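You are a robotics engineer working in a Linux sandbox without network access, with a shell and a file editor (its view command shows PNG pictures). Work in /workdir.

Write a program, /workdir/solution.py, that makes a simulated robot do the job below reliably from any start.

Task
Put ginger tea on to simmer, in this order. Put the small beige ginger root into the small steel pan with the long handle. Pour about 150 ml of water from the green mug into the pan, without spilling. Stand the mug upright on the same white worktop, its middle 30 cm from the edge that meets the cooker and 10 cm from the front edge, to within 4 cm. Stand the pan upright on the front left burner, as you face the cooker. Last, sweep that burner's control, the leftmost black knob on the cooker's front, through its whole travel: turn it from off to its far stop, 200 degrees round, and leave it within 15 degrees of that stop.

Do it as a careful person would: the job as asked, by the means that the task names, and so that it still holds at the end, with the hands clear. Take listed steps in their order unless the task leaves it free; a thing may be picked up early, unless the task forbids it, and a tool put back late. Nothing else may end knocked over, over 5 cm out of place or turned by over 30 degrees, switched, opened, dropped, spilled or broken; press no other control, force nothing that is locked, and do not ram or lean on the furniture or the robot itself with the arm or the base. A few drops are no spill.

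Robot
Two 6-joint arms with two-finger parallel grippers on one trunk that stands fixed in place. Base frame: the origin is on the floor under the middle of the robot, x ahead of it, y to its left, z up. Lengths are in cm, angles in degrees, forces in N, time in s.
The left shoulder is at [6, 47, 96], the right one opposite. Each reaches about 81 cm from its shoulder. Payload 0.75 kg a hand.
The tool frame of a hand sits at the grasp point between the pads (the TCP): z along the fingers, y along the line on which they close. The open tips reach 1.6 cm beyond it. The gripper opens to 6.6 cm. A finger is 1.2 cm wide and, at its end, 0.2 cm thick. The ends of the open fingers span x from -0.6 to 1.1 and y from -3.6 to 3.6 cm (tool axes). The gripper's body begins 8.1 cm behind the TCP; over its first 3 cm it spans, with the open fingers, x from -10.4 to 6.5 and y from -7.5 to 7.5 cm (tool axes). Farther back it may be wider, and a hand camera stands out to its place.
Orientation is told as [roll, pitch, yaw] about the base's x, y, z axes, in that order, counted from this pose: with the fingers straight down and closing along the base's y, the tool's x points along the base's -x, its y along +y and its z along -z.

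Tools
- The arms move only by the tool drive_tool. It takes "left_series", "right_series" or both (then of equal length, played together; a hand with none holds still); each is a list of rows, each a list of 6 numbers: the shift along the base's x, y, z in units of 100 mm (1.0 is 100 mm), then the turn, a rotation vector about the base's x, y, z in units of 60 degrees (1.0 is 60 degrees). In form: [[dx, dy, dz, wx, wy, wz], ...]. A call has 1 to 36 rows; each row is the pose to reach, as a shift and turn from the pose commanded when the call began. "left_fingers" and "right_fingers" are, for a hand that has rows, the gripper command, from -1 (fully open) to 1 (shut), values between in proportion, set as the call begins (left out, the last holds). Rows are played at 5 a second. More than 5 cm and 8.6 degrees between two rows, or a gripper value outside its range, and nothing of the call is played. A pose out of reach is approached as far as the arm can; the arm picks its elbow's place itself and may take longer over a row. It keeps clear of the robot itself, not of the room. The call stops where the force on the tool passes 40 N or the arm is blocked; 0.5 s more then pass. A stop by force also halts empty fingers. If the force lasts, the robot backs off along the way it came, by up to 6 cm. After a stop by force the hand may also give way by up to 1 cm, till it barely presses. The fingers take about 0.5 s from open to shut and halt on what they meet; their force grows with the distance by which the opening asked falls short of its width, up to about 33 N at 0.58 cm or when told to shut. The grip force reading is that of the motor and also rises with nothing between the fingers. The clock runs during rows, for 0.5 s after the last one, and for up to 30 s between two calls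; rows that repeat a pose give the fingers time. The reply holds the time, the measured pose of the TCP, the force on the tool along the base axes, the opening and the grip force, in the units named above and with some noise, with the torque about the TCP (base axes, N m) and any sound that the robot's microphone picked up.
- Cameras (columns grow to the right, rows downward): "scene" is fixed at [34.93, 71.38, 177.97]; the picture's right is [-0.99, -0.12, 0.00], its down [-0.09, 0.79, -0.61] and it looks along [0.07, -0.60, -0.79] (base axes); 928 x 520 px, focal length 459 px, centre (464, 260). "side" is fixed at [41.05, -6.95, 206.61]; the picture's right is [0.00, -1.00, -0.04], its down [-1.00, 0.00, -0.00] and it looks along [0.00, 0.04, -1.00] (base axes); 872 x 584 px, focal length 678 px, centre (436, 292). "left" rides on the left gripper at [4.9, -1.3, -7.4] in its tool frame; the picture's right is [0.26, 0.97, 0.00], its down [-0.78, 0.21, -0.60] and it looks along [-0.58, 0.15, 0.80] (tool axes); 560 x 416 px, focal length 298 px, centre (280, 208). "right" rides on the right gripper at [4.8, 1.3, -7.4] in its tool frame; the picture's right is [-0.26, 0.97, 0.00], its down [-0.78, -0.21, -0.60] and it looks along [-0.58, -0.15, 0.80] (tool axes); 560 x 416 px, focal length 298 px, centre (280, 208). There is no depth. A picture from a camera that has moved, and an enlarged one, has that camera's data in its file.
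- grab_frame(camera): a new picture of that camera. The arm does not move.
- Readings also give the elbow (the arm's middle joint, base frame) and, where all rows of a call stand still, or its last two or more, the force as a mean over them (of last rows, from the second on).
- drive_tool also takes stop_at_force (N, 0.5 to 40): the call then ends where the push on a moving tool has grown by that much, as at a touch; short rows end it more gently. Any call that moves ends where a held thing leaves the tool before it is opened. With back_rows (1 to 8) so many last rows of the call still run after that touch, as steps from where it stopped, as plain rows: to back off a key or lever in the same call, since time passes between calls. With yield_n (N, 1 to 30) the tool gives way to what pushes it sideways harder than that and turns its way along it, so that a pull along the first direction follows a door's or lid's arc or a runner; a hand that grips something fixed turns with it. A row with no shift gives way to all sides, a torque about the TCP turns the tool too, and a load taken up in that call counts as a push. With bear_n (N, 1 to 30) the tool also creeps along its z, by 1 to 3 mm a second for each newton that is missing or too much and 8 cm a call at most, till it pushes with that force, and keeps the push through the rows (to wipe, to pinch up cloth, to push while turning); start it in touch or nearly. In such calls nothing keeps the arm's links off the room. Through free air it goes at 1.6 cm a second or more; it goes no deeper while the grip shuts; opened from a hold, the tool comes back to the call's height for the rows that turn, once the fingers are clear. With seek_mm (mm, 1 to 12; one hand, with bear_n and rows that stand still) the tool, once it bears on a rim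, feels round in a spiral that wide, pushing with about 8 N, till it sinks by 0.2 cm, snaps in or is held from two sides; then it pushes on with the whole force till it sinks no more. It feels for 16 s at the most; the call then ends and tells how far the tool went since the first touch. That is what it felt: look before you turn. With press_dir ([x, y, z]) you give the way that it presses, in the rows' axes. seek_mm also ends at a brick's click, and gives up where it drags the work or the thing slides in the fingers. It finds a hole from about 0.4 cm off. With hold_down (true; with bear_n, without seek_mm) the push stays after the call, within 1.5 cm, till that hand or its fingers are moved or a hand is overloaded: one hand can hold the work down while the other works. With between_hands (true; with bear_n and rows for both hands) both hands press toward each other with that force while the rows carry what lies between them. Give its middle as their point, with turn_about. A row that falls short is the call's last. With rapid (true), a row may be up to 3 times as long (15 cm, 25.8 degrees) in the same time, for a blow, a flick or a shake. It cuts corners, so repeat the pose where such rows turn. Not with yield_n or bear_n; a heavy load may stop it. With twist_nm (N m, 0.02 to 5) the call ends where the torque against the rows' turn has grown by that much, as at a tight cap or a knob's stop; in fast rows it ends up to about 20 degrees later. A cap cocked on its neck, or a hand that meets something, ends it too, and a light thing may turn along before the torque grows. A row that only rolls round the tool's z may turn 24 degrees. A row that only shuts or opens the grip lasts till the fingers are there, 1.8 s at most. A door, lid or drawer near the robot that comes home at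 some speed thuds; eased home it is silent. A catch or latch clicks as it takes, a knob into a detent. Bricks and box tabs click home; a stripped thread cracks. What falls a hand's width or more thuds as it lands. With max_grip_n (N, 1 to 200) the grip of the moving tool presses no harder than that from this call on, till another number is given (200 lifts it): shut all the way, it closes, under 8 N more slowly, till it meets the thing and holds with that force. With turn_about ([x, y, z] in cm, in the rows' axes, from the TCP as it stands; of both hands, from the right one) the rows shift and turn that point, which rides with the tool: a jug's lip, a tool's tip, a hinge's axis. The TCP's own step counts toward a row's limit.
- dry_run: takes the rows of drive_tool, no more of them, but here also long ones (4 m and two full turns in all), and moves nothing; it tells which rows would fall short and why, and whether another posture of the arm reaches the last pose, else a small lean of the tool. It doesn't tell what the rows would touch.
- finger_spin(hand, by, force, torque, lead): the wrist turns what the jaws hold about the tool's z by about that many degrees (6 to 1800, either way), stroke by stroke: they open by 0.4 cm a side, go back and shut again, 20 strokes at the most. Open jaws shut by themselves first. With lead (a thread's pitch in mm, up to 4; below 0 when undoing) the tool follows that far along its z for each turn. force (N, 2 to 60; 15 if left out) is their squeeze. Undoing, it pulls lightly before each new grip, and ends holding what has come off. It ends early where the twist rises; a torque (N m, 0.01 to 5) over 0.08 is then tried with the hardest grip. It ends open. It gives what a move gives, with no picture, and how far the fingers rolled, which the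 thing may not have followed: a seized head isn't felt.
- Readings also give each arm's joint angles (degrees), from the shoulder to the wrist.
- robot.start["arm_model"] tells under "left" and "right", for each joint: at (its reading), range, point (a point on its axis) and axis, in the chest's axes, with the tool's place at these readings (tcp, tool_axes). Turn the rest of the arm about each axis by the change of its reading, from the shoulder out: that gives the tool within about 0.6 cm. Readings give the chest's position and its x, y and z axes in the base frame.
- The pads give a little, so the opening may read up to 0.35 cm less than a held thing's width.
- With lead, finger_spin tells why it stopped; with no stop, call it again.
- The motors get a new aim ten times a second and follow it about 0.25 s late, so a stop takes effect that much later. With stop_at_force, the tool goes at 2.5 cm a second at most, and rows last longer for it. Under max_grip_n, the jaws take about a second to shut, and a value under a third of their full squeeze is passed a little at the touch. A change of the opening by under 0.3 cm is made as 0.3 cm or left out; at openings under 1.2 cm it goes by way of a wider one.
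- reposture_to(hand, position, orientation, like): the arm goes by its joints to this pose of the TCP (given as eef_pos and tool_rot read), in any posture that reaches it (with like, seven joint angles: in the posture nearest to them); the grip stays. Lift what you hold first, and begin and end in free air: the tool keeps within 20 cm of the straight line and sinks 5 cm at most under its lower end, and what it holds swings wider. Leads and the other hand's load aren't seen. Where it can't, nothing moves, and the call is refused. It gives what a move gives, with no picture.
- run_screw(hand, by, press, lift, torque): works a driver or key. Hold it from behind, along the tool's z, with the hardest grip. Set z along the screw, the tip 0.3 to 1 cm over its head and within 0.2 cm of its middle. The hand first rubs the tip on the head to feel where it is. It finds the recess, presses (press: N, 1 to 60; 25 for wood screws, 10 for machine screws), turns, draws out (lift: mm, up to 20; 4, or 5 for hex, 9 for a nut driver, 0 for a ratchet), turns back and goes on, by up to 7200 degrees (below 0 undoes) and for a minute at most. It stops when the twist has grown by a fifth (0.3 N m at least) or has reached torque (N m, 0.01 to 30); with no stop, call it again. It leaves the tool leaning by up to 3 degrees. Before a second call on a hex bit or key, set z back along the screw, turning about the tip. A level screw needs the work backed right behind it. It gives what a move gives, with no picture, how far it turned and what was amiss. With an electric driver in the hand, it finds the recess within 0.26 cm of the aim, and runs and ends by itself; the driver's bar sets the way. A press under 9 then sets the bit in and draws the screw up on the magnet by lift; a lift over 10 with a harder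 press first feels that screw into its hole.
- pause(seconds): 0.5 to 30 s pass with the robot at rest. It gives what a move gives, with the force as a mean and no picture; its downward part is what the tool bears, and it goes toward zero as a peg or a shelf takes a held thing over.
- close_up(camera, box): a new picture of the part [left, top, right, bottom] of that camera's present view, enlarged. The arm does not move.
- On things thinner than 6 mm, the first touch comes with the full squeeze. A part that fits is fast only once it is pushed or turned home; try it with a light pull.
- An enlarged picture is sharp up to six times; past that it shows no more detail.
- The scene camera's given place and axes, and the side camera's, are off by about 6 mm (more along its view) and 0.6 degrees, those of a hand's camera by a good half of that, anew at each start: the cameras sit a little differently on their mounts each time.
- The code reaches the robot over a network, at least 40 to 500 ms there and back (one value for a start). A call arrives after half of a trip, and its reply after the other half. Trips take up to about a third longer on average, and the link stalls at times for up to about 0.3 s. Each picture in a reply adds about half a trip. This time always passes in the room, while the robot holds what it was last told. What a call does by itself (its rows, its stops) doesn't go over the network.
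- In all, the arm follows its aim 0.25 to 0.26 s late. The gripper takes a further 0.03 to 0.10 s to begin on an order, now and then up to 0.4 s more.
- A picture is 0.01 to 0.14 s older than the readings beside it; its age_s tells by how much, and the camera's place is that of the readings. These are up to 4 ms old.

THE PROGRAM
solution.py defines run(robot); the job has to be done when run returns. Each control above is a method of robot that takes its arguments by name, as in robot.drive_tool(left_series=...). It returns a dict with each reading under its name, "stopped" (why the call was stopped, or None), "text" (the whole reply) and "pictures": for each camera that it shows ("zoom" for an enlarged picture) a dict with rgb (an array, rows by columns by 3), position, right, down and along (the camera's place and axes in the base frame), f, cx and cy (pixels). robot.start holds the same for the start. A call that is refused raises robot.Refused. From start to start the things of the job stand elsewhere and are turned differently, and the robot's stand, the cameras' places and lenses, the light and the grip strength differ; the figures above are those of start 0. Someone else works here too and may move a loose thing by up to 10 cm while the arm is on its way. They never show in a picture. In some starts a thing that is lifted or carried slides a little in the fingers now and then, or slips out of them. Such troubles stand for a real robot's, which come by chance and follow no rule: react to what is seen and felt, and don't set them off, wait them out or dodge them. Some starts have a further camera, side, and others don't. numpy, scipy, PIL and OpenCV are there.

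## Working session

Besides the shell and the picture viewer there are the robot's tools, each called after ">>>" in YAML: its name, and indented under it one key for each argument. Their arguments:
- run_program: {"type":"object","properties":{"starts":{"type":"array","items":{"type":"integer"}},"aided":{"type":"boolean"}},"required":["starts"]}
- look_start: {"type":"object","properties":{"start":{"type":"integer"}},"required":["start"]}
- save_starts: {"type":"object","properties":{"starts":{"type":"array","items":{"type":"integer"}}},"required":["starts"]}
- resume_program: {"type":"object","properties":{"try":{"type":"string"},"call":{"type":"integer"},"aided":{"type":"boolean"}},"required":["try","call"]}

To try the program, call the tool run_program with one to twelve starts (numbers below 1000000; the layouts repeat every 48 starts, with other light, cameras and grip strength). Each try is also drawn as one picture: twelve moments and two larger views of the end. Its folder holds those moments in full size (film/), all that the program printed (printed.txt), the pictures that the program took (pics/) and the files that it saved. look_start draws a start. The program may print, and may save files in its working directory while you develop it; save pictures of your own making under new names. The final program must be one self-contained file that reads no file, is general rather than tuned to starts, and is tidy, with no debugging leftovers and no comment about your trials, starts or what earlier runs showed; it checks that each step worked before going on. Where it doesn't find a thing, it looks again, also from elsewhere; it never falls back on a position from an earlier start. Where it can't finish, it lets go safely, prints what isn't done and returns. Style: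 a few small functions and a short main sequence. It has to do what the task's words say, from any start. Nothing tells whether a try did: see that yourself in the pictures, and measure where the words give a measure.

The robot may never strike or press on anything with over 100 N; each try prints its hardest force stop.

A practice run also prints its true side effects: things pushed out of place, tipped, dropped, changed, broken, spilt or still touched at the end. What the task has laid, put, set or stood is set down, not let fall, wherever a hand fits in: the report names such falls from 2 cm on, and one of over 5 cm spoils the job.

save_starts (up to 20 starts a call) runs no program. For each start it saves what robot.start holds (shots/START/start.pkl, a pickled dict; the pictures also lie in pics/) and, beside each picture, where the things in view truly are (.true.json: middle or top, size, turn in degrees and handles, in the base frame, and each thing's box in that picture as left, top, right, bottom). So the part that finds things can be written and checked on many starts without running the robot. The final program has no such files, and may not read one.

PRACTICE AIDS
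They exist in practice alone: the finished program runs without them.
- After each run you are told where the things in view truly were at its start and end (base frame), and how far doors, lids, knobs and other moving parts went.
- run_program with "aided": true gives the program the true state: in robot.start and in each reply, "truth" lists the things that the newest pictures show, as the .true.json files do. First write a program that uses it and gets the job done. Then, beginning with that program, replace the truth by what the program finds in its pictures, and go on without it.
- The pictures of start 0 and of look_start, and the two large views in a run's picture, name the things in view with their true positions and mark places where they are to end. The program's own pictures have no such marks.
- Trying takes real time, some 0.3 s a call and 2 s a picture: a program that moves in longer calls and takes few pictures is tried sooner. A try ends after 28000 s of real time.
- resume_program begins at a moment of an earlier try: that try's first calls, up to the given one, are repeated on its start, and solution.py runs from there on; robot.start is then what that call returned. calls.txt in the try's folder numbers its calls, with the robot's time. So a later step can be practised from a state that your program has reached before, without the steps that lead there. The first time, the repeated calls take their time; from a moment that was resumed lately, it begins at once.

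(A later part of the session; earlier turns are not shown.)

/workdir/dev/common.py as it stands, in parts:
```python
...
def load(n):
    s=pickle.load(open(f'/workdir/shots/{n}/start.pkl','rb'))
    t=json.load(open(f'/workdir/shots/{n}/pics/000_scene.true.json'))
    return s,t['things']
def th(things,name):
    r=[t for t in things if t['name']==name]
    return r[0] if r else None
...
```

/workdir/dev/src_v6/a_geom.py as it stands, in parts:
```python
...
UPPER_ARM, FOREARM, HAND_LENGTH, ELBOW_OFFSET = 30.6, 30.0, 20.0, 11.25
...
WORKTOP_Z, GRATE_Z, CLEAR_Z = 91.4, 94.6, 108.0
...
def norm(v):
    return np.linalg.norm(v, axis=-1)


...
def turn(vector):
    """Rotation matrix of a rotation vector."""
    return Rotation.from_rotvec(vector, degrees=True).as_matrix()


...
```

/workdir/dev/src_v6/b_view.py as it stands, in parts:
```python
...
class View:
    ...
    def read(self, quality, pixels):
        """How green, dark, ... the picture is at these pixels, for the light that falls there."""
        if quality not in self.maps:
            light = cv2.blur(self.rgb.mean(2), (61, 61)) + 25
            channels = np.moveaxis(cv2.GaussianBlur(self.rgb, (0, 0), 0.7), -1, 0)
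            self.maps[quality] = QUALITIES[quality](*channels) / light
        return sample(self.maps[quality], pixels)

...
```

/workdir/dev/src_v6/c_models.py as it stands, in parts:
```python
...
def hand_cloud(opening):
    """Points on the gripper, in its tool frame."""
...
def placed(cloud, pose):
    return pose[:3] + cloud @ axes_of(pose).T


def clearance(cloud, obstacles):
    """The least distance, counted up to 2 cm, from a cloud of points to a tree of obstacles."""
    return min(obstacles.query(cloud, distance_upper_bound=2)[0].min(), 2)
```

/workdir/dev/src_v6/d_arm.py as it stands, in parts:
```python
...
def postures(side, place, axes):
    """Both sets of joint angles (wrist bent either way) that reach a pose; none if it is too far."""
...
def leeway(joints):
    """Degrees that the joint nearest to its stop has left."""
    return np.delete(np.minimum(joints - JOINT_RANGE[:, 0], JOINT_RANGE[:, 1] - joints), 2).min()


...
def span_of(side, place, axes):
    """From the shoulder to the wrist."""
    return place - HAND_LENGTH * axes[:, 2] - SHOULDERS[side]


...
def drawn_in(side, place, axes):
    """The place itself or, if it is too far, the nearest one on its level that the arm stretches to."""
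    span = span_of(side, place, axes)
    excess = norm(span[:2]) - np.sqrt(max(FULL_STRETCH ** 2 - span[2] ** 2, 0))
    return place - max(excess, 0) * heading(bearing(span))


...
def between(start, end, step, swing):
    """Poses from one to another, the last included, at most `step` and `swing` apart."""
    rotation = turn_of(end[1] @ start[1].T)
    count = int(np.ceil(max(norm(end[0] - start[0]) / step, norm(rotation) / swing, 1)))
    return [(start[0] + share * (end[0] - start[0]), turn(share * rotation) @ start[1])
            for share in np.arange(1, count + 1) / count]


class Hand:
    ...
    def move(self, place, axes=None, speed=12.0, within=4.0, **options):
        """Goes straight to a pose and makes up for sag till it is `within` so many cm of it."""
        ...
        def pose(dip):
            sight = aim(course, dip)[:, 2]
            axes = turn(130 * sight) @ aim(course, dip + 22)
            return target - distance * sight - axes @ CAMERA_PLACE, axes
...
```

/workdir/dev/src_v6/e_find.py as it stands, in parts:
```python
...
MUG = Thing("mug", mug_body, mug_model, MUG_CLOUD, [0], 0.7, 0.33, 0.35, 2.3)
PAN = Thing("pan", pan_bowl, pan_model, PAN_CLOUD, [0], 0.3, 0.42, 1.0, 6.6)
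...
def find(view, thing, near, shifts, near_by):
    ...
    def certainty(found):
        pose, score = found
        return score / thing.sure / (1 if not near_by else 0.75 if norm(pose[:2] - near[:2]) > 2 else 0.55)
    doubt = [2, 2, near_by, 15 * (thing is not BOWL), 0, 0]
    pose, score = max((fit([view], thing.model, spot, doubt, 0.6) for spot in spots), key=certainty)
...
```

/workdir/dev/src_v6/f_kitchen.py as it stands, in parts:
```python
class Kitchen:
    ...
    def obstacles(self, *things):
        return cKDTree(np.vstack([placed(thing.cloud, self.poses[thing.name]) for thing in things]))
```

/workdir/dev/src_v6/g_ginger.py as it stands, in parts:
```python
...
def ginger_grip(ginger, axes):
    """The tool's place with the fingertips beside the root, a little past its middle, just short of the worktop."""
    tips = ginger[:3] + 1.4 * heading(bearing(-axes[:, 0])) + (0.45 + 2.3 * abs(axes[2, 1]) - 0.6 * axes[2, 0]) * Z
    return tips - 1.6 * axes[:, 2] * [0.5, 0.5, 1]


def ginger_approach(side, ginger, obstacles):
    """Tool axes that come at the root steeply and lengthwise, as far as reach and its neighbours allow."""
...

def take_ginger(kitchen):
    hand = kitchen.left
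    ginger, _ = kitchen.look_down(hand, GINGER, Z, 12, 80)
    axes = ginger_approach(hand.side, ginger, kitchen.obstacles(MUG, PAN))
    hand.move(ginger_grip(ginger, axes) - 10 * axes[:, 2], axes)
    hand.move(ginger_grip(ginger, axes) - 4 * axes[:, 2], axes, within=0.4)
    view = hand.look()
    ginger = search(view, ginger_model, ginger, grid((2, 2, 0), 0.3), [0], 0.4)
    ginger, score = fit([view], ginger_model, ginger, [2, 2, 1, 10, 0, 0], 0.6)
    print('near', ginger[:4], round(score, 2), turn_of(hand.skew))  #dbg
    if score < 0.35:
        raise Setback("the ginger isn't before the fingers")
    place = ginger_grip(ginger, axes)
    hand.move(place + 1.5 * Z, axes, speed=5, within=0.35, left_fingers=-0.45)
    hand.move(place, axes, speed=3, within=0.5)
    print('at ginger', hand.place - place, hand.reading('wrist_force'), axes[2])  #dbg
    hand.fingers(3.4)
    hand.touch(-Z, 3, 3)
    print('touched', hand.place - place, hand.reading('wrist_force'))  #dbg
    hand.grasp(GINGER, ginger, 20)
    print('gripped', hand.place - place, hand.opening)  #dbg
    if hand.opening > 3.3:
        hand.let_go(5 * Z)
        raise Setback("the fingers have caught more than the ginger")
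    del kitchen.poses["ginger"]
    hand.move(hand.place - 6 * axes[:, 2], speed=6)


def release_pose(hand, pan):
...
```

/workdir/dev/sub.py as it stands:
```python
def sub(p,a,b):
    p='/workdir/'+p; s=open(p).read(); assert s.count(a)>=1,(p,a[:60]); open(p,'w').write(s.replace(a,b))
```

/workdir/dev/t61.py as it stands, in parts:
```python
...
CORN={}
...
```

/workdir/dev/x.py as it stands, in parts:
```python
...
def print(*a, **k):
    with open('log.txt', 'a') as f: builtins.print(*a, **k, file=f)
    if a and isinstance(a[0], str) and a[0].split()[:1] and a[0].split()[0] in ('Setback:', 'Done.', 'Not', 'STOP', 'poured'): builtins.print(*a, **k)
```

```bash
cd /workdir/dev && cat > ed.py <<'E'
from sub import sub
sub('src/e_find.py','''        return score / thing.sure / (1 if not near_by else 0.75 if norm(pose[:2] - near[:2]) > 2 else 0.55)
''','''        return score / thing.sure / (np.interp(norm(pose[:2] - near[:2]), (3.5, 6), (0.55, 0.75)) if near_by else 1)
''')
E
python3 ed.py; cd ..; cat dev/common.py | head -30; cat > dev/t62.py <<'E'
import sys, json, numpy as np
sys.path.insert(0,'/workdir/dev')
from pv import *
from t61 import CORN
np.set_printoptions(precision=1,suppress=True,linewidth=200)
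for n in range(48):
    T=json.load(open(sorted(glob.glob(f'/workdir/shots/{n}/pics/*scene.true.json'))[0]))
    T=T if isinstance(T,list) else T.get('things',T)
    C=CORN[n]
    try: g=th(T,'ginger root')
    except Exception as e: print(n,'?',e); continue
    if g is None: print(n,'none'); continue
    ginger=np.r_[g['centre'][:2],91.4,g['yaw'],0,0]
    ob=cKDTree(np.vstack([placed(MUG.cloud,np.r_[C+[9,21,0],150,0,0]),placed(PAN.cloud,np.r_[C+[26,17,0],-125,0,0])]))
    axes=ginger_approach('left',ginger,ob); p=ginger_grip(ginger,axes); body=p+hand_cloud(4.8)@axes.T
    low=[clearance(body+x*X,ob) for x in range(6)]
    path=[min(clearance(body+s*(x*X-6*axes[:,2]),ob) for s in (0.33,0.66,1)) for x in range(6)]
    again=[]
    for x in (2,3,4):
        g2=ginger+np.r_[x*X-4*axes[:,2]*[1,1,0],0,0,0]
        try:
            a2=ginger_approach('left',g2,ob); again.append(min(clearance(ginger_grip(g2,a2)-b*a2[:,2]+hand_cloud(4.8)@a2.T,ob) for b in (0,4,8)))
        except Setback: again.append(-1)
    print(n,C[:2],(ginger[:2]-C[:2]),round(g['yaw']),'back',-6*axes[:,2],'low',np.array(low),'path',np.array(path),'again',np.array(again))
E
OMP_NUM_THREADS=1 python3 dev/t62.py
```

```text
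import pickle, json, glob, os, numpy as np, cv2
from PIL import Image, ImageDraw
def load(n):
    s=pickle.load(open(f'/workdir/shots/{n}/start.pkl','rb'))
    t=json.load(open(f'/workdir/shots/{n}/pics/000_scene.true.json'))
    return s,t['things']
def th(things,name):
    r=[t for t in things if t['name']==name]
    return r[0] if r else None
def sheet(imgs,cols,path,size=None,labels=None):
    if size is None: size=(imgs[0].shape[1],imgs[0].shape[0])
    rows=(len(imgs)+cols-1)//cols
    S=np.zeros((rows*size[1],cols*size[0],3),np.uint8)
    for i,im in enumerate(imgs):
        if im.ndim==2: im=np.dstack([im]*3)
        im=cv2.resize(np.ascontiguousarray(im).astype(np.uint8),size,interpolation=cv2.INTER_AREA if im.shape[1]>size[0] else cv2.INTER_CUBIC)
        if labels: cv2.putText(im,str(labels[i]),(4,16),cv2.FONT_HERSHEY_SIMPLEX,0.5,(255,255,0),1)
        S[(i//cols)*size[1]:(i//cols+1)*size[1],(i%cols)*size[0]:(i%cols+1)*size[0]]=im
    Image.fromarray(S).save(path)
def lp(path): return pickle.load(open(path+'.pkl','rb'))
def proj(pic,P):
    d=np.asarray(P,float)-pic['position']; z=d@pic['along']
    return np.stack([pic['cx']+pic['f']*(d@pic['right'])/z,pic['cy']+pic['f']*(d@pic['down'])/z],-1)
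def rect(pic,o,a,b,ar,br,res=30,grid=1,gain=1):
    """picture on plane o+s*a+t*b ; s to the right, t up"""
    s=np.arange(ar[0],ar[1],1/res); t=np.arange(br[1],br[0],-1/res)
    P=np.asarray(o,float)+s[None,:,None]*np.asarray(a,float)+t[:,None,None]*np.asarray(b,float)
    uv=(proj(pic,P)-0.5).astype(np.float32)
    im=cv2.remap(np.ascontiguousarray(pic['rgb']),uv[...,0],uv[...,1],cv2.INTER_LINEAR)
    if gain!=1: im=(255*(im/255.)**(1/gain)).astype(np.uint8)
0 [41. -9.] [2.6 9.8] -80 back [-0.3  1.7  5.7] low [1.8 1.6 0.9 0.5 0.2 0.1] path [1.8 1.8 1.5 1.2 1.1 1. ] again [1.5 1.  0.9]
1 [31. -9.] [2.5 6.1] 70 back [0.4 1.  5.9] low [2.  2.  2.  1.4 0.6 0.3] path [2 2 2 2 2 2] again [2.  1.9 2. ]
2 [ 36. -14.] [2.5 7.4] 97 back [-0.6  2.4  5.5] low [2.  2.  2.  2.  1.4 1.1] path [2.  2.  2.  2.  1.8 1.3] again [2.  2.  1.7]
3 [36.  6.] [3.  5.7] -78 back [-0.2  1.   5.9] low [2.  2.  2.  1.6 1.3 1.2] path [2 2 2 2 2 2] again [2 2 2]
4 [31.  1.] [4.  8.2] 86 back [0.1 1.  5.9] low [2.  2.  2.  1.6 1.3 1.4] path [2 2 2 2 2 2] again [2.  1.7 1.6]
5 [31.  1.] [2.6 5.4] -105 back [0.3 1.  5.9] low [2.  2.  1.9 1.  0.2 0.3] path [2 2 2 2 2 2] again [2 2 2]
6 [ 31. -19.] [3.6 8.8] 92 back [-1.2  2.4  5.4] low [2.  1.4 0.8 0.3 0.2 0.3] path [2.  1.6 1.2 0.8 0.6 0.5] again [1.1 0.7 0.2]
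7 [31.  1.] [3.1 9.7] -99 back [0.3 1.  5.9] low [2.  1.7 1.5 1.2 0.9 0.6] path [2.  1.9 1.8 1.7 1.7 1.6] again [2 2 2]
8 [41. -9.] [2.6 6. ] 64 back [0.  2.7 5.4] low [2.  2.  2.  2.  2.  1.8] path [2.  2.  2.  1.9 1.6 1.5] again [1.  0.7 0.8]
9 [ 31. -19.] [3.2 9.1] -83 back [-1.4  2.3  5.4] low [2.  2.  1.3 0.6 0.3 0.1] path [2.  2.  2.  1.4 0.9 0.8] again [1.2 0.6 0.5]
10 [31.  1.] [3.8 6.3] 84 back [0.1 1.  5.9] low [2.  1.9 1.1 0.7 0.8 0.8] path [2 2 2 2 2 2] again [2 2 2]
11 [31.  1.] [3.2 6.7] -93 back [0.1 1.  5.9] low [2.  2.  1.9 1.3 0.9 1. ] path [2 2 2 2 2 2] again [2.  2.  1.8]
12 [31.  1.] [2.8 5.8] 82 back [0.1 1.  5.9] low [2.  2.  1.6 0.8 0.5 0.5] path [2 2 2 2 2 2] again [2 2 2]
13 [31.  1.] [1.7 4.7] -99 back [0.2 1.  5.9] low [2.  2.  2.  1.5 0.6 0.3] path [2 2 2 2 2 2] again [2 2 2]
14 [31.  1.] [3.3 6.7] 72 back [0.3 1.  5.9] low [2.  2.  1.7 0.8 0.3 0.5] path [2 2 2 2 2 2] again [2.  1.8 2. ]
15 [31.  1.] [3.8 7.1] 94 back [-0.1  1.   5.9] low [2.  2.  2.  1.5 1.3 1.3] path [2 2 2 2 2 2] again [2.  1.9 2. ]
16 [31.  1.] [2.4 4.7] -65 back [-0.4  0.9  5.9] low [2.  2.  2.  2.  1.9 1.5] path [2 2 2 2 2 2] again [2 2 2]
17 [36.  1.] [3.3 7.2] 78 back [0.2 1.  5.9] low [2.  2.  1.9 1.2 0.7 0.9] path [2 2 2 2 2 2] again [2 2 2]
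18 [31.  1.] [2.8 7. ] 116 back [-0.5  0.9  5.9] low [2 2 2 2 2 2] path [2 2 2 2 2 2] again [2 2 2]
19 [31.  1.] [ 2.7 10. ] 77 back [0.4 1.  5.9] low [2.  1.7 1.4 1.  0.6 0.3] path [2.  1.9 1.8 1.7 1.6 1.4] again [2 2 2]
20 [36.  1.] [ 3.5 10.9] -85 back [-0.1  0.3  6. ] low [2.  1.5 1.  0.6 0.4 0.4] path [2.  2.  2.  1.8 1.7 1.5] again [2.  2.  1.6]
21 [36.  6.] [2.3 5.3] -90 back [-0.   1.   5.9] low [2.  2.  1.9 1.1 0.6 0.6] path [2 2 2 2 2 2] again [2 2 2]
22 [41. -9.] [ 2.7 10.2] -77 back [-1.4  0.7  5.8] low [2.  2.  2.  1.9 1.4 1. ] path [2 2 2 2 2 2] again [2.  1.5 1.1]
23 [31.  6.] [ 2.2 10.6] -69 back [-0.1  0.3  6. ] low [1.9 2.  2.  1.8 1.2 0.8] path [2 2 2 2 2 2] again [2. 2. 2.]
24 [31. -9.] [2.2 5.7] -86 back [-0.1  1.   5.9] low [2.  2.  2.  1.6 1.  0.9] path [2 2 2 2 2 2] again [2 2 2]
25 [41. -9.] [ 2.6 10.6] -80 back [-1.4  0.8  5.8] low [2.  2.  2.  1.5 0.9 0.5] path [2 2 2 2 2 2] again [2.  1.3 1. ]
26 [31.  1.] [2.7 7.1] -106 back [0.3 1.  5.9] low [2.  2.  2.  1.5 0.8 0.6] path [2 2 2 2 2 2] again [2.  1.9 2. ]
27 [36. -4.] [2.2 8.4] -72 back [-0.3  1.   5.9] low [2.  2.  2.  2.  2.  1.9] path [2 2 2 2 2 2] again [2 2 2]
28 [31.  1.] [2.6 5. ] 97 back [-0.1  1.   5.9] low [2.  2.  1.8 1.1 0.8 0.8] path [2 2 2 2 2 2] again [2 2 2]
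29 [36.  6.] [1.8 5. ] -84 back [-0.1  1.   5.9] low [2.  2.  2.  1.6 0.9 0.8] path [2 2 2 2 2 2] again [2 2 2]
30 [41. -9.] [3.2 6.2] -79 back [-0.6  3.   5.1] low [2.  2.  2.  1.8 1.4 1.3] path [2.  1.8 1.1 0.6 0.4 0.4] again [2 2 2]
31 [36.  6.] [2.6 4.8] 86 back [0.1 1.  5.9] low [2.  2.  1.3 0.4 0.5 0.4] path [2 2 2 2 2 2] again [2 2 2]
32 [31.  1.] [3.3 6.9] -84 back [-0.1  1.   5.9] low [2.  2.  2.  1.8 1.4 1.4] path [2 2 2 2 2 2] again [2 2 2]
33 [31.  1.] [1.8 8.2] 88 back [0.  1.  5.9] low [2.  2.  2.  2.  2.  1.8] path [2 2 2 2 2 2] again [2. 2. 2.]
34 [31.  1.] [2.6 5.7] 113 back [-0.4  1.   5.9] low [2.  2.  2.  2.  2.  1.8] path [2 2 2 2 2 2] again [2 2 2]
35 [31.  1.] [3.5 9.3] 101 back [-0.2  1.   5.9] low [2.  2.  1.5 1.1 0.9 0.9] path [2.  2.  2.  2.  1.8 1.6] again [2.  2.  1.9]
36 [41. -9.] [2.8 7.2] -97 back [-1.   1.9  5.6] low [2 2 2 2 2 2] path [2 2 2 2 2 2] again [2 2 2]
37 [36. -4.] [2.2 8.6] -107 back [0.3 1.  5.9] low [2.  2.  2.  2.  2.  1.4] path [2 2 2 2 2 2] again [2 2 2]
38 [36.  6.] [2.5 5.1] 111 back [-0.4  1.   5.9] low [2.  2.  2.  2.  1.7 1.5] path [2 2 2 2 2 2] again [2 2 2]
39 [36.  6.] [3.1 6.6] 74 back [0.3 1.  5.9] low [2.  2.  1.8 0.9 0.4 0.5] path [2 2 2 2 2 2] again [2. 2. 2.]
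40 [31.  1.] [ 3.5 10.4] -84 back [-0.3  1.   5.9] low [2.  1.4 0.8 0.3 0.4 0.3] path [2.  1.9 1.7 1.4 1.1 0.9] again [2. 2. 2.]
41 [36.  6.] [2.7 3.1] 117 back [-0.5  0.9  5.9] low [2.  2.  2.  1.5 1.1 0.7] path [2 2 2 2 2 2] again [2 2 2]
42 [36.  6.] [3.1 7.9] -96 back [0.1 1.  5.9] low [2.  2.  2.  1.9 1.4 1.2] path [2 2 2 2 2 2] again [2.  2.  1.9]
43 [31. -4.] [2.3 8.2] -112 back [0.4 1.  5.9] low [2.  2.  2.  2.  1.8 1. ] path [2 2 2 2 2 2] again [2 2 2]
44 [36.  1.] [3.4 3. ] 102 back [-0.4  1.7  5.7] low [2.  1.9 1.2 0.9 0.8 0.2] path [2 2 2 2 2 2] again [2 2 2]
45 [31. -9.] [3.6 8.4] 88 back [0.  1.  5.9] low [2.  2.  2.  2.  1.6 1.5] path [2 2 2 2 2 2] again [1.8 2.  2. ]
46 [ 36. -14.] [3.3 7.1] -94 back [-1.   2.5  5.4] low [2.  2.  2.  1.6 1.5 1.4] path [2.  2.  1.9 1.6 1.4 1.2] again [2.  1.8 2. ]
47 [31.  1.] [2.9 6.7] -114 back [0.4 1.  5.9] low [2.  2.  2.  1.4 0.6 0.4] path [2 2 2 2 2 2] again [2 2 2]
```

```bash
cd /workdir/dev && cat > ed.py <<'E'
from sub import sub
sub('src/g_ginger.py','''    del kitchen.poses["ginger"]
    hand.move(hand.place - 6 * axes[:, 2], speed=6)
''','''    del kitchen.poses["ginger"]
    hand.move(hand.place + inward_lift(hand.place, axes, ginger[:3] - kitchen.corner, obstacles), speed=6)
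    print('lifted', hand.place - place)  #dbg
''')
sub('src/g_ginger.py','''    axes = ginger_approach(hand.side, ginger, kitchen.obstacles(MUG, PAN))
''','''    obstacles = kitchen.obstacles(MUG, PAN)
    axes = ginger_approach(hand.side, ginger, obstacles)
''')
sub('src/g_ginger.py','''def take_ginger(kitchen):
''','''def inward_lift(place, axes, from_corner, obstacles):
    """A shift that takes the root up and in from the worktop's edges, as far as its neighbours allow."""
    body = place + hand_cloud(2.5) @ axes.T

    def merit(shift):
        room = min(clearance(body + share * shift, obstacles) for share in (0.2, 0.4, 0.6, 0.8, 1))
        return room + np.minimum(from_corner + shift, 7)[:2].sum() / 3 - norm(shift) / 10
    return max((np.array([x, y, 5.5]) for x, y in product(range(6), range(4))), key=merit)


def take_ginger(kitchen):
''')
E
python3 ed.py; cd ..; cat > dev/t62.py <<'E'
import sys, json, numpy as np
sys.path.insert(0,'/workdir/dev')
from pv import *
from t61 import CORN
np.set_printoptions(precision=1,suppress=True,linewidth=200)
for n in range(48):
    T=common.load(n)[1]; C=CORN[n]; g=th(T,'ginger root')
    ginger=np.r_[g['centre'][:2],91.4,g['yaw'],0,0]
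    ob=cKDTree(np.vstack([placed(MUG.cloud,np.r_[C+[9,21,0],150,0,0]),placed(PAN.cloud,np.r_[C+[26,17,0],-125,0,0])]))
    axes=ginger_approach('left',ginger,ob); p=ginger_grip(ginger,axes); body=p+hand_cloud(2.5)@axes.T
    s=inward_lift(p,axes,ginger[:3]-C,ob)
    room=min(clearance(body+k*s,ob) for k in np.linspace(0,1,11)); up=min(clearance(body+s+k*Z,ob) for k in range(12))
    again=[]
    for f in (0.5,1,1.4):
        g2=ginger+np.r_[f*s[:2],0,0,0,0]
        try:
            a2=ginger_approach('left',g2,ob); again.append(min(clearance(ginger_grip(g2,a2)-b*a2[:,2]+hand_cloud(4.8)@a2.T,ob) for b in (0,4,8)))
        except Setback: again.append(-1)
    print(n,C[:2],(ginger[:2]-C[:2]),'shift',s[:2],'room %.1f up %.1f'%(room,up),'span %.1f'%norm(span_of('left',p+s,axes)),'again',np.array(again))
E
OMP_NUM_THREADS=1 python3 dev/t62.py
```

```text
0 [41. -9.] [2.6 9.8] shift [2. 0.] room 1.8 up 2.0 span 61.0 again [2 2 2]
1 [31. -9.] [2.5 6.1] shift [5. 1.] room 2.0 up 2.0 span 61.8 again [2 2 2]
2 [ 36. -14.] [2.5 7.4] shift [5. 0.] room 2.0 up 2.0 span 62.6 again [2.  2.  0.2]
3 [36.  6.] [3.  5.7] shift [4. 2.] room 2.0 up 2.0 span 53.1 again [2.  2.  1.9]
4 [31.  1.] [4.  8.2] shift [3. 0.] room 2.0 up 2.0 span 53.1 again [2. 2. 2.]
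5 [31.  1.] [2.6 5.4] shift [5. 2.] room 2.0 up 2.0 span 54.3 again [2 2 2]
6 [ 31. -19.] [3.6 8.8] shift [2. 0.] room 1.7 up 2.0 span 60.6 again [1.4 1.  1.1]
7 [31.  1.] [3.1 9.7] shift [4. 0.] room 1.9 up 2.0 span 52.5 again [2.  1.8 2. ]
8 [41. -9.] [2.6 6. ] shift [5. 1.] room 2.0 up 2.0 span 62.4 again [2.  0.3 0.2]
9 [ 31. -19.] [3.2 9.1] shift [2. 0.] room 2.0 up 2.0 span 60.3 again [2.  0.9 0.9]
10 [31.  1.] [3.8 6.3] shift [4. 1.] room 2.0 up 2.0 span 54.2 again [2.  1.9 2. ]
11 [31.  1.] [3.2 6.7] shift [4. 1.] room 2.0 up 2.0 span 53.5 again [2 2 2]
12 [31.  1.] [2.8 5.8] shift [5. 2.] room 2.0 up 2.0 span 53.9 again [2 2 2]
13 [31.  1.] [1.7 4.7] shift [5. 3.] room 2.0 up 2.0 span 53.4 again [2.  1.8 2. ]
14 [31.  1.] [3.3 6.7] shift [4. 1.] room 2.0 up 2.0 span 54.0 again [2 2 2]
15 [31.  1.] [3.8 7.1] shift [4. 0.] room 2.0 up 2.0 span 54.1 again [2.  1.9 2. ]
16 [31.  1.] [2.4 4.7] shift [5. 3.] room 2.0 up 2.0 span 53.1 again [2.  2.  1.9]
17 [36.  1.] [3.3 7.2] shift [4. 0.] room 2.0 up 2.0 span 57.3 again [2 2 2]
18 [31.  1.] [2.8 7. ] shift [5. 0.] room 2.0 up 2.0 span 53.8 again [2 2 2]
19 [31.  1.] [ 2.7 10. ] shift [4. 0.] room 1.8 up 2.0 span 52.2 again [2.  1.8 2. ]
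20 [36.  1.] [ 3.5 10.9] shift [3. 0.] room 1.8 up 2.0 span 55.8 again [2.  1.9 1.9]
21 [36.  6.] [2.3 5.3] shift [5. 2.] room 2.0 up 2.0 span 53.8 again [2.  1.9 2. ]
22 [41. -9.] [ 2.7 10.2] shift [5. 0.] room 2.0 up 2.0 span 62.9 again [1.8 0.4 0.1]
23 [31.  6.] [ 2.2 10.6] shift [5. 0.] room 1.9 up 2.0 span 50.1 again [2. 2. 2.]
24 [31. -9.] [2.2 5.7] shift [5. 2.] room 2.0 up 2.0 span 60.6 again [2 2 2]
25 [41. -9.] [ 2.6 10.6] shift [5. 0.] room 2.0 up 2.0 span 62.4 again [1.3 0.2 0.2]
26 [31.  1.] [2.7 7.1] shift [5. 0.] room 2.0 up 2.0 span 54.6 again [2 2 2]
27 [36. -4.] [2.2 8.4] shift [5. 0.] room 2.0 up 2.0 span 59.1 again [2 2 2]
28 [31.  1.] [2.6 5. ] shift [5. 2.] room 2.0 up 2.0 span 54.0 again [2 2 2]
29 [36.  6.] [1.8 5. ] shift [5. 2.] room 2.0 up 2.0 span 53.5 again [2 2 2]
30 [41. -9.] [3.2 6.2] shift [4. 0.] room 2.0 up 2.0 span 60.8 again [2 2 2]
31 [36.  6.] [2.6 4.8] shift [5. 3.] room 2.0 up 2.0 span 53.9 again [2 2 2]
32 [31.  1.] [3.3 6.9] shift [4. 1.] room 2.0 up 2.0 span 53.2 again [2.  2.  1.8]
33 [31.  1.] [1.8 8.2] shift [5. 0.] room 2.0 up 2.0 span 52.9 again [2.  2.  1.8]
34 [31.  1.] [2.6 5.7] shift [5. 2.] room 2.0 up 2.0 span 53.3 again [2.  2.  1.8]
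35 [31.  1.] [3.5 9.3] shift [4. 0.] room 1.9 up 2.0 span 52.3 again [2.  2.  1.9]
36 [41. -9.] [2.8 7.2] shift [5. 0.] room 2.0 up 2.0 span 62.7 again [1.9 1.2 0.3]
37 [36. -4.] [2.2 8.6] shift [5. 0.] room 2.0 up 2.0 span 59.8 again [2.  1.9 2. ]
38 [36.  6.] [2.5 5.1] shift [5. 2.] room 2.0 up 2.0 span 53.6 again [2 2 2]
39 [36.  6.] [3.1 6.6] shift [4. 1.] room 2.0 up 2.0 span 54.0 again [2 2 2]
40 [31.  1.] [ 3.5 10.4] shift [3. 0.] room 1.4 up 2.0 span 50.9 again [2 2 2]
41 [36.  6.] [2.7 3.1] shift [5. 3.] room 2.0 up 2.0 span 54.3 again [2 2 2]
42 [36.  6.] [3.1 7.9] shift [4. 0.] room 2.0 up 2.0 span 53.5 again [2 2 2]
43 [31. -4.] [2.3 8.2] shift [5. 0.] room 2.0 up 2.0 span 57.2 again [2 2 2]
44 [36.  1.] [3.4 3. ] shift [4. 3.] room 2.0 up 2.0 span 55.4 again [2.  2.  1.9]
45 [31. -9.] [3.6 8.4] shift [4. 0.] room 2.0 up 2.0 span 60.4 again [2 2 2]
46 [ 36. -14.] [3.3 7.1] shift [4. 0.] room 2.0 up 2.0 span 61.3 again [2.  2.  0.2]
47 [31.  1.] [2.9 6.7] shift [4. 1.] room 2.0 up 2.0 span 53.9 again [2 2 2]
```

```bash
cd /workdir/dev && cat > ed.py <<'E'
from sub import sub
import re
s=open('../src/g_ginger.py').read()
a=s.index('def inward_lift'); b=s.index('def take_ginger')
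s=s[:a]+'''def inward_lift(hand, from_corner, obstacles):
    """The tool's pose that has the root up and in from the worktop's edges, as far as its neighbours allow."""
    start, cloud = (hand.place, hand.axes), hand_cloud(hand.opening)
    wrist = hand.place - (HAND_LENGTH + 5.5) * hand.axes[:, 2]
    swung = [turn(-angle * Y) @ hand.axes for angle in range(0, 19, 3)]

    def merit(pose):
        room = min(clearance(place + cloud @ axes.T, obstacles) for place, axes in between(start, pose, 1.5, 4))
        return room + np.minimum(from_corner + pose[0] - start[0], 7)[:2].sum() / 3
    return max(((wrist + y * Y + HAND_LENGTH * axes[:, 2], axes) for y in range(4) for axes in swung), key=merit)


'''+s[b:]
s=s.replace("hand.move(hand.place + inward_lift(hand.place, axes, ginger[:3] - kitchen.corner, obstacles), speed=6)","hand.move(*inward_lift(hand, ginger[:3] - kitchen.corner, obstacles), speed=7)")
open('../src/g_ginger.py','w').write(s)
E
python3 ed.py; cd ..; cat > dev/t62.py <<'E'
import sys, json, numpy as np, types
sys.path.insert(0,'/workdir/dev')
from pv import *
from t61 import CORN
np.set_printoptions(precision=1,suppress=True,linewidth=200)
for n in range(48):
    T=common.load(n)[1]; C=CORN[n]; g=th(T,'ginger root')
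    ginger=np.r_[g['centre'][:2],91.4,g['yaw'],0,0]
    ob=cKDTree(np.vstack([placed(MUG.cloud,np.r_[C+[9,21,0],150,0,0]),placed(PAN.cloud,np.r_[C+[26,17,0],-125,0,0])]))
    axes=ginger_approach('left',ginger,ob); p=ginger_grip(ginger,axes); cl=hand_cloud(2.5)
    q,B=inward_lift(types.SimpleNamespace(place=p,axes=axes,opening=2.5),ginger[:3]-C,ob); s=q-p
    room=min(clearance(a+cl@b.T,ob) for a,b in between((p,axes),(q,B),0.5,2)); up=min(clearance(drawn_in('left',q+k*Z,B)+cl@B.T,ob) for k in range(12))
    again=[]
    for f in (0.5,1,1.4):
        g2=ginger+np.r_[f*s[:2],0,0,0,0]
        try:
            a2=ginger_approach('left',g2,ob); again.append(min(clearance(ginger_grip(g2,a2)-b*a2[:,2]+hand_cloud(4.8)@a2.T,ob) for b in (0,4,8)))
        except Setback: again.append(-1)
    top=drawn_in('left',np.r_[q[:2],CLEAR_Z],B)-C
    print(n,C[:2],(ginger[:2]-C[:2]),'shift',s,'room %.1f up %.1f'%(room,up),'span %.1f'%norm(span_of('left',q,B)),'lee %.0f'%max([leeway(j) for j in postures('left',drawn_in('left',q,B),B)]),'top',top[:2],'again',np.array(again))
E
OMP_NUM_THREADS=1 python3 dev/t62.py
```

```text
0 [41. -9.] [2.6 9.8] shift [4.6 1.6 6.2] room 1.0 up 2.0 span 58.4 lee 29 top [ 4.7 13.2] again [1.5 0.1 0.2]
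1 [31. -9.] [2.5 6.1] shift [5.5 1.9 5.8] room 2.0 up 2.0 span 58.6 lee 29 top [ 5.1 10.8] again [2.  2.  1.9]
2 [ 36. -14.] [2.5 7.4] shift [4.1 2.2 6.2] room 1.8 up 2.0 span 57.7 lee 30 top [ 5.1 11.1] again [2.  1.  0.2]
3 [36.  6.] [3.  5.7] shift [4.9 1.9 6.3] room 2.0 up 2.0 span 50.3 lee 51 top [8.1 6.4] again [2.  1.9 2. ]
4 [31.  1.] [4.  8.2] shift [3.2 1.  5.6] room 2.0 up 2.0 span 50.7 lee 51 top [7.1 7.9] again [2 2 2]
5 [31.  1.] [2.6 5.4] shift [5.4 1.9 5.9] room 2.0 up 2.0 span 51.5 lee 49 top [7.6 6.1] again [2 2 2]
6 [ 31. -19.] [3.6 8.8] shift [4.2 2.2 7.1] room 0.9 up 2.0 span 57.3 lee 31 top [ 6.8 11.6] again [0.9 0.1 0.1]
7 [31.  1.] [3.1 9.7] shift [4.4 0.9 5.6] room 1.8 up 2.0 span 49.6 lee 53 top [7.1 9.4] again [2.  2.  1.7]
8 [41. -9.] [2.6 6. ] shift [3.8 2.5 5.3] room 2.0 up 2.0 span 57.9 lee 29 top [ 3.2 10.2] again [1.5 0.3 0.2]
9 [ 31. -19.] [3.2 9.1] shift [4.  2.1 7.3] room 1.5 up 2.0 span 57.0 lee 32 top [ 6.4 11.4] again [1.  0.1 0.2]
10 [31.  1.] [3.8 6.3] shift [4.2 0.9 5.8] room 2.0 up 2.0 span 51.9 lee 48 top [7.9 6. ] again [2.  1.8 2. ]
11 [31.  1.] [3.2 6.7] shift [4.1 1.  5.8] room 2.0 up 2.0 span 51.2 lee 49 top [7.3 6.4] again [2.  1.8 2. ]
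12 [31.  1.] [2.8 5.8] shift [4.2 1.9 5.7] room 2.0 up 2.0 span 51.1 lee 50 top [6.9 6.5] again [2.  2.  1.9]
13 [31.  1.] [1.7 4.7] shift [6.3 2.9 6.2] room 2.0 up 2.0 span 50.6 lee 51 top [7.8 6.4] again [2 2 2]
14 [31.  1.] [3.3 6.7] shift [4.4 0.9 5.6] room 2.0 up 2.0 span 51.8 lee 48 top [7.3 6.4] again [2 2 2]
15 [31.  1.] [3.8 7.1] shift [4.  1.  5.9] room 2.0 up 2.0 span 51.1 lee 50 top [7.9 6.8] again [2.  2.  1.9]
16 [31.  1.] [2.4 4.7] shift [4.6 2.9 6.5] room 2.0 up 2.0 span 50.2 lee 52 top [7.6 6.4] again [2 2 2]
17 [36.  1.] [3.3 7.2] shift [4.3 0.9 5.7] room 2.0 up 2.0 span 54.2 lee 42 top [7.3 6.9] again [2 2 2]
18 [31.  1.] [2.8 7. ] shift [4.6 0.9 6.5] room 2.0 up 2.0 span 50.2 lee 52 top [8.  6.7] again [2.  2.  1.9]
19 [31.  1.] [ 2.7 10. ] shift [4.5 0.9 5.6] room 1.7 up 2.0 span 49.4 lee 54 top [6.7 9.7] again [2.  1.7 1.4]
20 [36.  1.] [ 3.5 10.9] shift [4.1 0.3 6. ] room 1.8 up 2.0 span 53.7 lee 44 top [7.9 9.9] again [1.8 1.5 1.2]
21 [36.  6.] [2.3 5.3] shift [5.1 2.  6.1] room 2.0 up 2.0 span 50.5 lee 51 top [7.4 6. ] again [2.  1.9 2. ]
22 [41. -9.] [ 2.7 10.2] shift [4.4 0.7 7.7] room 2.0 up 2.0 span 58.7 lee 29 top [ 5.3 12.3] again [1.7 0.8 0. ]
23 [31.  6.] [ 2.2 10.6] shift [5.1 0.3 6.3] room 1.9 up 2.0 span 46.8 lee 59 top [7.7 9.6] again [2.  2.  1.8]
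24 [31. -9.] [2.2 5.7] shift [5.  2.  6.2] room 2.0 up 2.0 span 58.0 lee 31 top [5.4 9.7] again [2 2 2]
25 [41. -9.] [ 2.6 10.6] shift [4.5 0.7 7.7] room 2.0 up 2.0 span 58.1 lee 30 top [ 5.4 12.3] again [1.3 0.2 0.1]
26 [31.  1.] [2.7 7.1] shift [4.4 0.9 5.6] room 2.0 up 2.0 span 51.1 lee 50 top [6.7 6.8] again [2 2 2]
27 [36. -4.] [2.2 8.4] shift [5.7 0.9 6.7] room 2.0 up 2.0 span 55.3 lee 39 top [8.1 8.5] again [2.  1.9 2. ]
28 [31.  1.] [2.6 5. ] shift [5.  2.9 6.2] room 2.0 up 2.0 span 50.4 lee 51 top [7.7 6.7] again [2 2 2]
29 [36.  6.] [1.8 5. ] shift [6.  2.9 6.5] room 2.0 up 2.0 span 49.5 lee 53 top [7.9 6.7] again [2 2 2]
30 [41. -9.] [3.2 6.2] shift [3.8 2.8 5.8] room 0.7 up 1.0 span 55.7 lee 35 top [6.6 8.6] again [2.  1.5 0.2]
31 [36.  6.] [2.6 4.8] shift [5.2 3.  6. ] room 2.0 up 2.0 span 50.5 lee 51 top [7.7 6.5] again [2 2 2]
32 [31.  1.] [3.3 6.9] shift [4.  0.9 5.9] room 2.0 up 2.0 span 50.9 lee 50 top [7.4 6.6] again [2.  2.  1.9]
33 [31.  1.] [1.8 8.2] shift [6.1 1.  6.3] room 2.0 up 2.0 span 49.4 lee 54 top [7.9 7.9] again [2 2 2]
34 [31.  1.] [2.6 5.7] shift [4.7 1.9 6.4] room 2.0 up 2.0 span 50.3 lee 51 top [7.8 6.4] again [2 2 2]
35 [31.  1.] [3.5 9.3] shift [3.9 0.9 6. ] room 2.0 up 2.0 span 49.2 lee 54 top [7.6 9. ] again [2. 2. 2.]
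36 [41. -9.] [2.8 7.2] shift [4.7 1.7 7.1] room 2.0 up 2.0 span 57.8 lee 31 top [5.5 9.8] again [2.  0.2 0.1]
37 [36. -4.] [2.2 8.6] shift [5.4 0.9 5.8] room 2.0 up 2.0 span 56.2 lee 37 top [5.9 9.9] again [2. 2. 2.]
38 [36.  6.] [2.5 5.1] shift [4.7 2.9 6.4] room 2.0 up 2.0 span 49.5 lee 53 top [7.7 6.8] again [2. 2. 2.]
39 [36.  6.] [3.1 6.6] shift [4.4 0.9 5.6] room 2.0 up 2.0 span 51.5 lee 49 top [7.1 6.3] again [2. 2. 2.]
40 [31.  1.] [ 3.5 10.4] shift [3.8 0.9 6. ] room 1.4 up 2.0 span 48.4 lee 56 top [ 7.7 10.1] again [2.  2.  0.9]
41 [36.  6.] [2.7 3.1] shift [4.6 3.9 6.5] room 2.0 up 2.0 span 50.2 lee 52 top [7.9 5.8] again [2 2 2]
42 [36.  6.] [3.1 7.9] shift [4.2 0.9 5.8] room 2.0 up 2.0 span 50.3 lee 52 top [7.2 7.6] again [2.  1.8 2. ]
43 [31. -4.] [2.3 8.2] shift [5.5 0.9 5.8] room 2.0 up 2.0 span 54.0 lee 43 top [7.3 7.9] again [2.  2.  1.9]
44 [36.  1.] [3.4 3. ] shift [3.6 4.6 5.9] room 2.0 up 2.0 span 51.5 lee 48 top [7.3 6.4] again [2.  2.  1.9]
45 [31. -9.] [3.6 8.4] shift [4.1 1.  5.8] room 2.0 up 2.0 span 57.5 lee 33 top [ 5.8 11. ] again [2.  2.  1.9]
46 [ 36. -14.] [3.3 7.1] shift [4.5 2.3 6.8] room 2.0 up 2.0 span 56.8 lee 33 top [6.6 9.6] again [2.  0.2 0.1]
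47 [31.  1.] [2.9 6.7] shift [4.5 0.9 5.6] room 2.0 up 2.0 span 51.9 lee 48 top [6.9 6.4] again [2 2 2]
```

```bash
cd /workdir/dev && cat > ed.py <<'E'
s=open('../src/g_ginger.py').read()
a=s.index('def inward_lift'); b=s.index('def take_ginger')
s=s[:a]+'''def inward_lift(hand, from_corner, obstacles):
    """The tool's pose that has the root up and in from the worktop's edges, over a spot with room for the hand."""
    start, cloud = (hand.place, hand.axes), hand_cloud(4.8)
    wrist = hand.place - (HAND_LENGTH + 5.5) * hand.axes[:, 2]
    swung = [turn(-angle * Y) @ hand.axes for angle in range(0, 19, 2)]

    def merit(pose):
        way = [*between(start, pose, 1.5, 4), (np.r_[pose[0][:2], start[0][2]], pose[1])]
        room = min(clearance(place + cloud @ axes.T, obstacles) for place, axes in way)
        return min(room, 1.5) + np.minimum(from_corner + pose[0] - start[0], 6.5)[:2].sum() / 3
    return max(((wrist + y * Y + HAND_LENGTH * axes[:, 2], axes) for y in range(-2, 4) for axes in swung), key=merit)


'''+s[b:]
open('../src/g_ginger.py','w').write(s)
E
python3 ed.py; cd ..; OMP_NUM_THREADS=1 python3 dev/t62.py
```

```text
0 [41. -9.] [2.6 9.8] shift [ 2.4 -0.4  5.6] room 2.0 up 2.0 span 59.8 lee 28 top [ 1.3 12.7] again [2.  2.  1.6]
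1 [31. -9.] [2.5 6.1] shift [4.4 0.9 5.6] room 2.0 up 2.0 span 59.4 lee 29 top [ 3.6 10.6] again [2 2 2]
2 [ 36. -14.] [2.5 7.4] shift [4.4 0.2 6.3] room 2.0 up 2.0 span 59.3 lee 27 top [ 4.6 10.4] again [2.  1.7 1.3]
3 [36.  6.] [3.  5.7] shift [3.9 0.9 6. ] room 2.0 up 2.0 span 50.9 lee 50 top [7.1 5.4] again [2 2 2]
4 [31.  1.] [4.  8.2] shift [ 2.8 -1.   5.6] room 2.0 up 2.0 span 52.0 lee 48 top [6.7 5.9] again [2. 2. 2.]
5 [31.  1.] [2.6 5.4] shift [4.4 1.9 5.7] room 2.0 up 2.0 span 51.5 lee 49 top [6.6 6.1] again [2. 2. 2.]
6 [ 31. -19.] [3.6 8.8] shift [1.9 0.2 5.9] room 1.9 up 2.0 span 59.0 lee 27 top [ 3.5 11.8] again [1.4 0.9 0.8]
7 [31.  1.] [3.1 9.7] shift [ 3.7 -1.1  5.5] room 2.0 up 2.0 span 51.0 lee 50 top [6.4 7.4] again [2.  1.9 2. ]
8 [41. -9.] [2.6 6. ] shift [4.4 0.5 5.4] room 2.0 up 2.0 span 59.3 lee 27 top [2.9 9.3] again [2.  0.2 0.2]
9 [ 31. -19.] [3.2 9.1] shift [2.9 0.1 6.6] room 2.0 up 2.0 span 58.7 lee 27 top [ 4.5 11.4] again [1.7 0.9 0.2]
10 [31.  1.] [3.8 6.3] shift [2.8 0.9 5.6] room 2.0 up 2.0 span 51.9 lee 48 top [6.5 6. ] again [2.  1.9 2. ]
11 [31.  1.] [3.2 6.7] shift [ 3.5 -0.   5.7] room 2.0 up 2.0 span 51.9 lee 48 top [6.6 5.4] again [2 2 2]
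12 [31.  1.] [2.8 5.8] shift [4.2 0.9 5.7] room 2.0 up 2.0 span 51.8 lee 48 top [6.9 5.5] again [2 2 2]
13 [31.  1.] [1.7 4.7] shift [4.9 1.9 5.9] room 2.0 up 2.0 span 51.3 lee 49 top [6.4 5.4] again [2 2 2]
14 [31.  1.] [3.3 6.7] shift [ 3.7 -0.1  5.5] room 2.0 up 2.0 span 52.5 lee 46 top [6.6 5.4] again [2 2 2]
15 [31.  1.] [3.8 7.1] shift [ 3.3 -0.   5.8] room 2.0 up 2.0 span 51.8 lee 48 top [7.2 5.8] again [2. 2. 2.]
16 [31.  1.] [2.4 4.7] shift [4.3 1.9 6.4] room 2.0 up 2.0 span 50.9 lee 50 top [7.3 5.4] again [2 2 2]
17 [36.  1.] [3.3 7.2] shift [ 3.6 -0.1  5.6] room 2.0 up 2.0 span 54.9 lee 40 top [6.2 6.4] again [2 2 2]
18 [31.  1.] [2.8 7. ] shift [ 4.3 -0.1  6.4] room 2.0 up 2.0 span 50.9 lee 50 top [7.7 5.7] again [2. 2. 2.]
19 [31.  1.] [ 2.7 10. ] shift [ 4.5 -1.1  5.6] room 2.0 up 2.0 span 50.7 lee 51 top [6.7 7.7] again [2.  1.8 2. ]
20 [36.  1.] [ 3.5 10.9] shift [ 3.4 -1.7  5.8] room 2.0 up 2.0 span 55.0 lee 40 top [6.7 8.4] again [2.  2.  1.9]
21 [36.  6.] [2.3 5.3] shift [4.8 2.  6. ] room 2.0 up 2.0 span 50.5 lee 51 top [7.1 6. ] again [2.  2.  1.8]
22 [41. -9.] [ 2.7 10.2] shift [ 3.8 -1.3  7.4] room 2.0 up 2.0 span 60.2 lee 29 top [ 3.7 11.8] again [2.  1.8 1. ]
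23 [31.  6.] [ 2.2 10.6] shift [ 4.7 -1.7  6.2] room 2.0 up 2.0 span 48.1 lee 57 top [7.4 7.6] again [2 2 2]
24 [31. -9.] [2.2 5.7] shift [4.7 1.  6.1] room 2.0 up 2.0 span 58.8 lee 29 top [4.6 9.5] again [2. 2. 2.]
25 [41. -9.] [ 2.6 10.6] shift [ 4.5 -1.3  7.7] room 2.0 up 2.0 span 59.6 lee 29 top [ 4.6 11.6] again [2.  1.1 0.8]
26 [31.  1.] [2.7 7.1] shift [ 4.4 -0.1  5.6] room 2.0 up 2.0 span 51.8 lee 48 top [6.7 5.8] again [2 2 2]
27 [36. -4.] [2.2 8.4] shift [ 4.4 -1.1  6.3] room 2.0 up 2.0 span 56.7 lee 35 top [5.6 7.9] again [2 2 2]
28 [31.  1.] [2.6 5. ] shift [4.  1.9 5.9] room 2.0 up 2.0 span 51.1 lee 50 top [6.7 5.7] again [2 2 2]
29 [36.  6.] [1.8 5. ] shift [5.3 1.9 6.3] room 2.0 up 2.0 span 50.2 lee 52 top [7.2 5.7] again [2 2 2]
30 [41. -9.] [3.2 6.2] shift [3.  0.8 5.5] room 2.0 up 2.0 span 57.0 lee 31 top [4.7 7.9] again [2.  2.  1.8]
31 [36.  6.] [2.6 4.8] shift [4.2 2.  5.8] room 2.0 up 2.0 span 51.2 lee 50 top [6.7 5.5] again [2 2 2]
32 [31.  1.] [3.3 6.9] shift [ 3.3 -0.1  5.8] room 2.0 up 2.0 span 51.6 lee 49 top [6.7 5.6] again [2 2 2]
33 [31.  1.] [1.8 8.2] shift [ 4.8 -1.   6. ] room 2.0 up 2.0 span 50.8 lee 50 top [6.6 5.9] again [2 2 2]
34 [31.  1.] [2.6 5.7] shift [4.4 0.9 6.3] room 2.0 up 2.0 span 51.0 lee 50 top [7.4 5.4] again [2. 2. 2.]
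35 [31.  1.] [3.5 9.3] shift [ 3.2 -1.1  5.8] room 2.0 up 2.0 span 50.6 lee 51 top [7. 7.] again [2 2 2]
36 [41. -9.] [2.8 7.2] shift [ 4.1 -0.3  6.8] room 2.0 up 2.0 span 59.3 lee 28 top [3.9 9.3] again [2. 2. 1.]
37 [36. -4.] [2.2 8.6] shift [ 4.4 -1.1  5.6] room 2.0 up 2.0 span 57.6 lee 32 top [3.9 9.2] again [2.  1.9 2. ]
38 [36.  6.] [2.5 5.1] shift [4.4 1.9 6.3] room 2.0 up 2.0 span 50.2 lee 52 top [7.3 5.8] again [2 2 2]
39 [36.  6.] [3.1 6.6] shift [ 3.7 -0.1  5.5] room 2.0 up 2.0 span 52.1 lee 47 top [6.5 5.3] again [2 2 2]
40 [31.  1.] [ 3.5 10.4] shift [ 3.2 -1.1  5.9] room 1.9 up 2.0 span 49.7 lee 53 top [7.  8.1] again [2.  2.  1.8]
41 [36.  6.] [2.7 3.1] shift [4.3 3.9 6.4] room 2.0 up 2.0 span 50.2 lee 52 top [7.6 5.8] again [2 2 2]
42 [36.  6.] [3.1 7.9] shift [ 3.5 -1.1  5.7] room 2.0 up 2.0 span 51.5 lee 49 top [6.5 5.6] again [2 2 2]
43 [31. -4.] [2.3 8.2] shift [ 4.5 -1.1  5.6] room 2.0 up 2.0 span 55.5 lee 39 top [5.5 7. ] again [2 2 2]
44 [36.  1.] [3.4 3. ] shift [3.6 3.6 5.9] room 2.0 up 2.0 span 52.2 lee 46 top [7.3 5.4] again [2 2 2]
45 [31. -9.] [3.6 8.4] shift [ 3.5 -1.   5.7] room 2.0 up 2.0 span 59.1 lee 29 top [ 4.3 10.6] again [2.  1.9 1.9]
46 [ 36. -14.] [3.3 7.1] shift [3.3 0.3 6.2] room 2.0 up 2.0 span 58.3 lee 28 top [4.5 9.3] again [2.  2.  1.4]
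47 [31.  1.] [2.9 6.7] shift [ 3.8 -0.1  5.5] room 2.0 up 2.0 span 52.6 lee 46 top [6.2 5.4] again [2 2 2]
```

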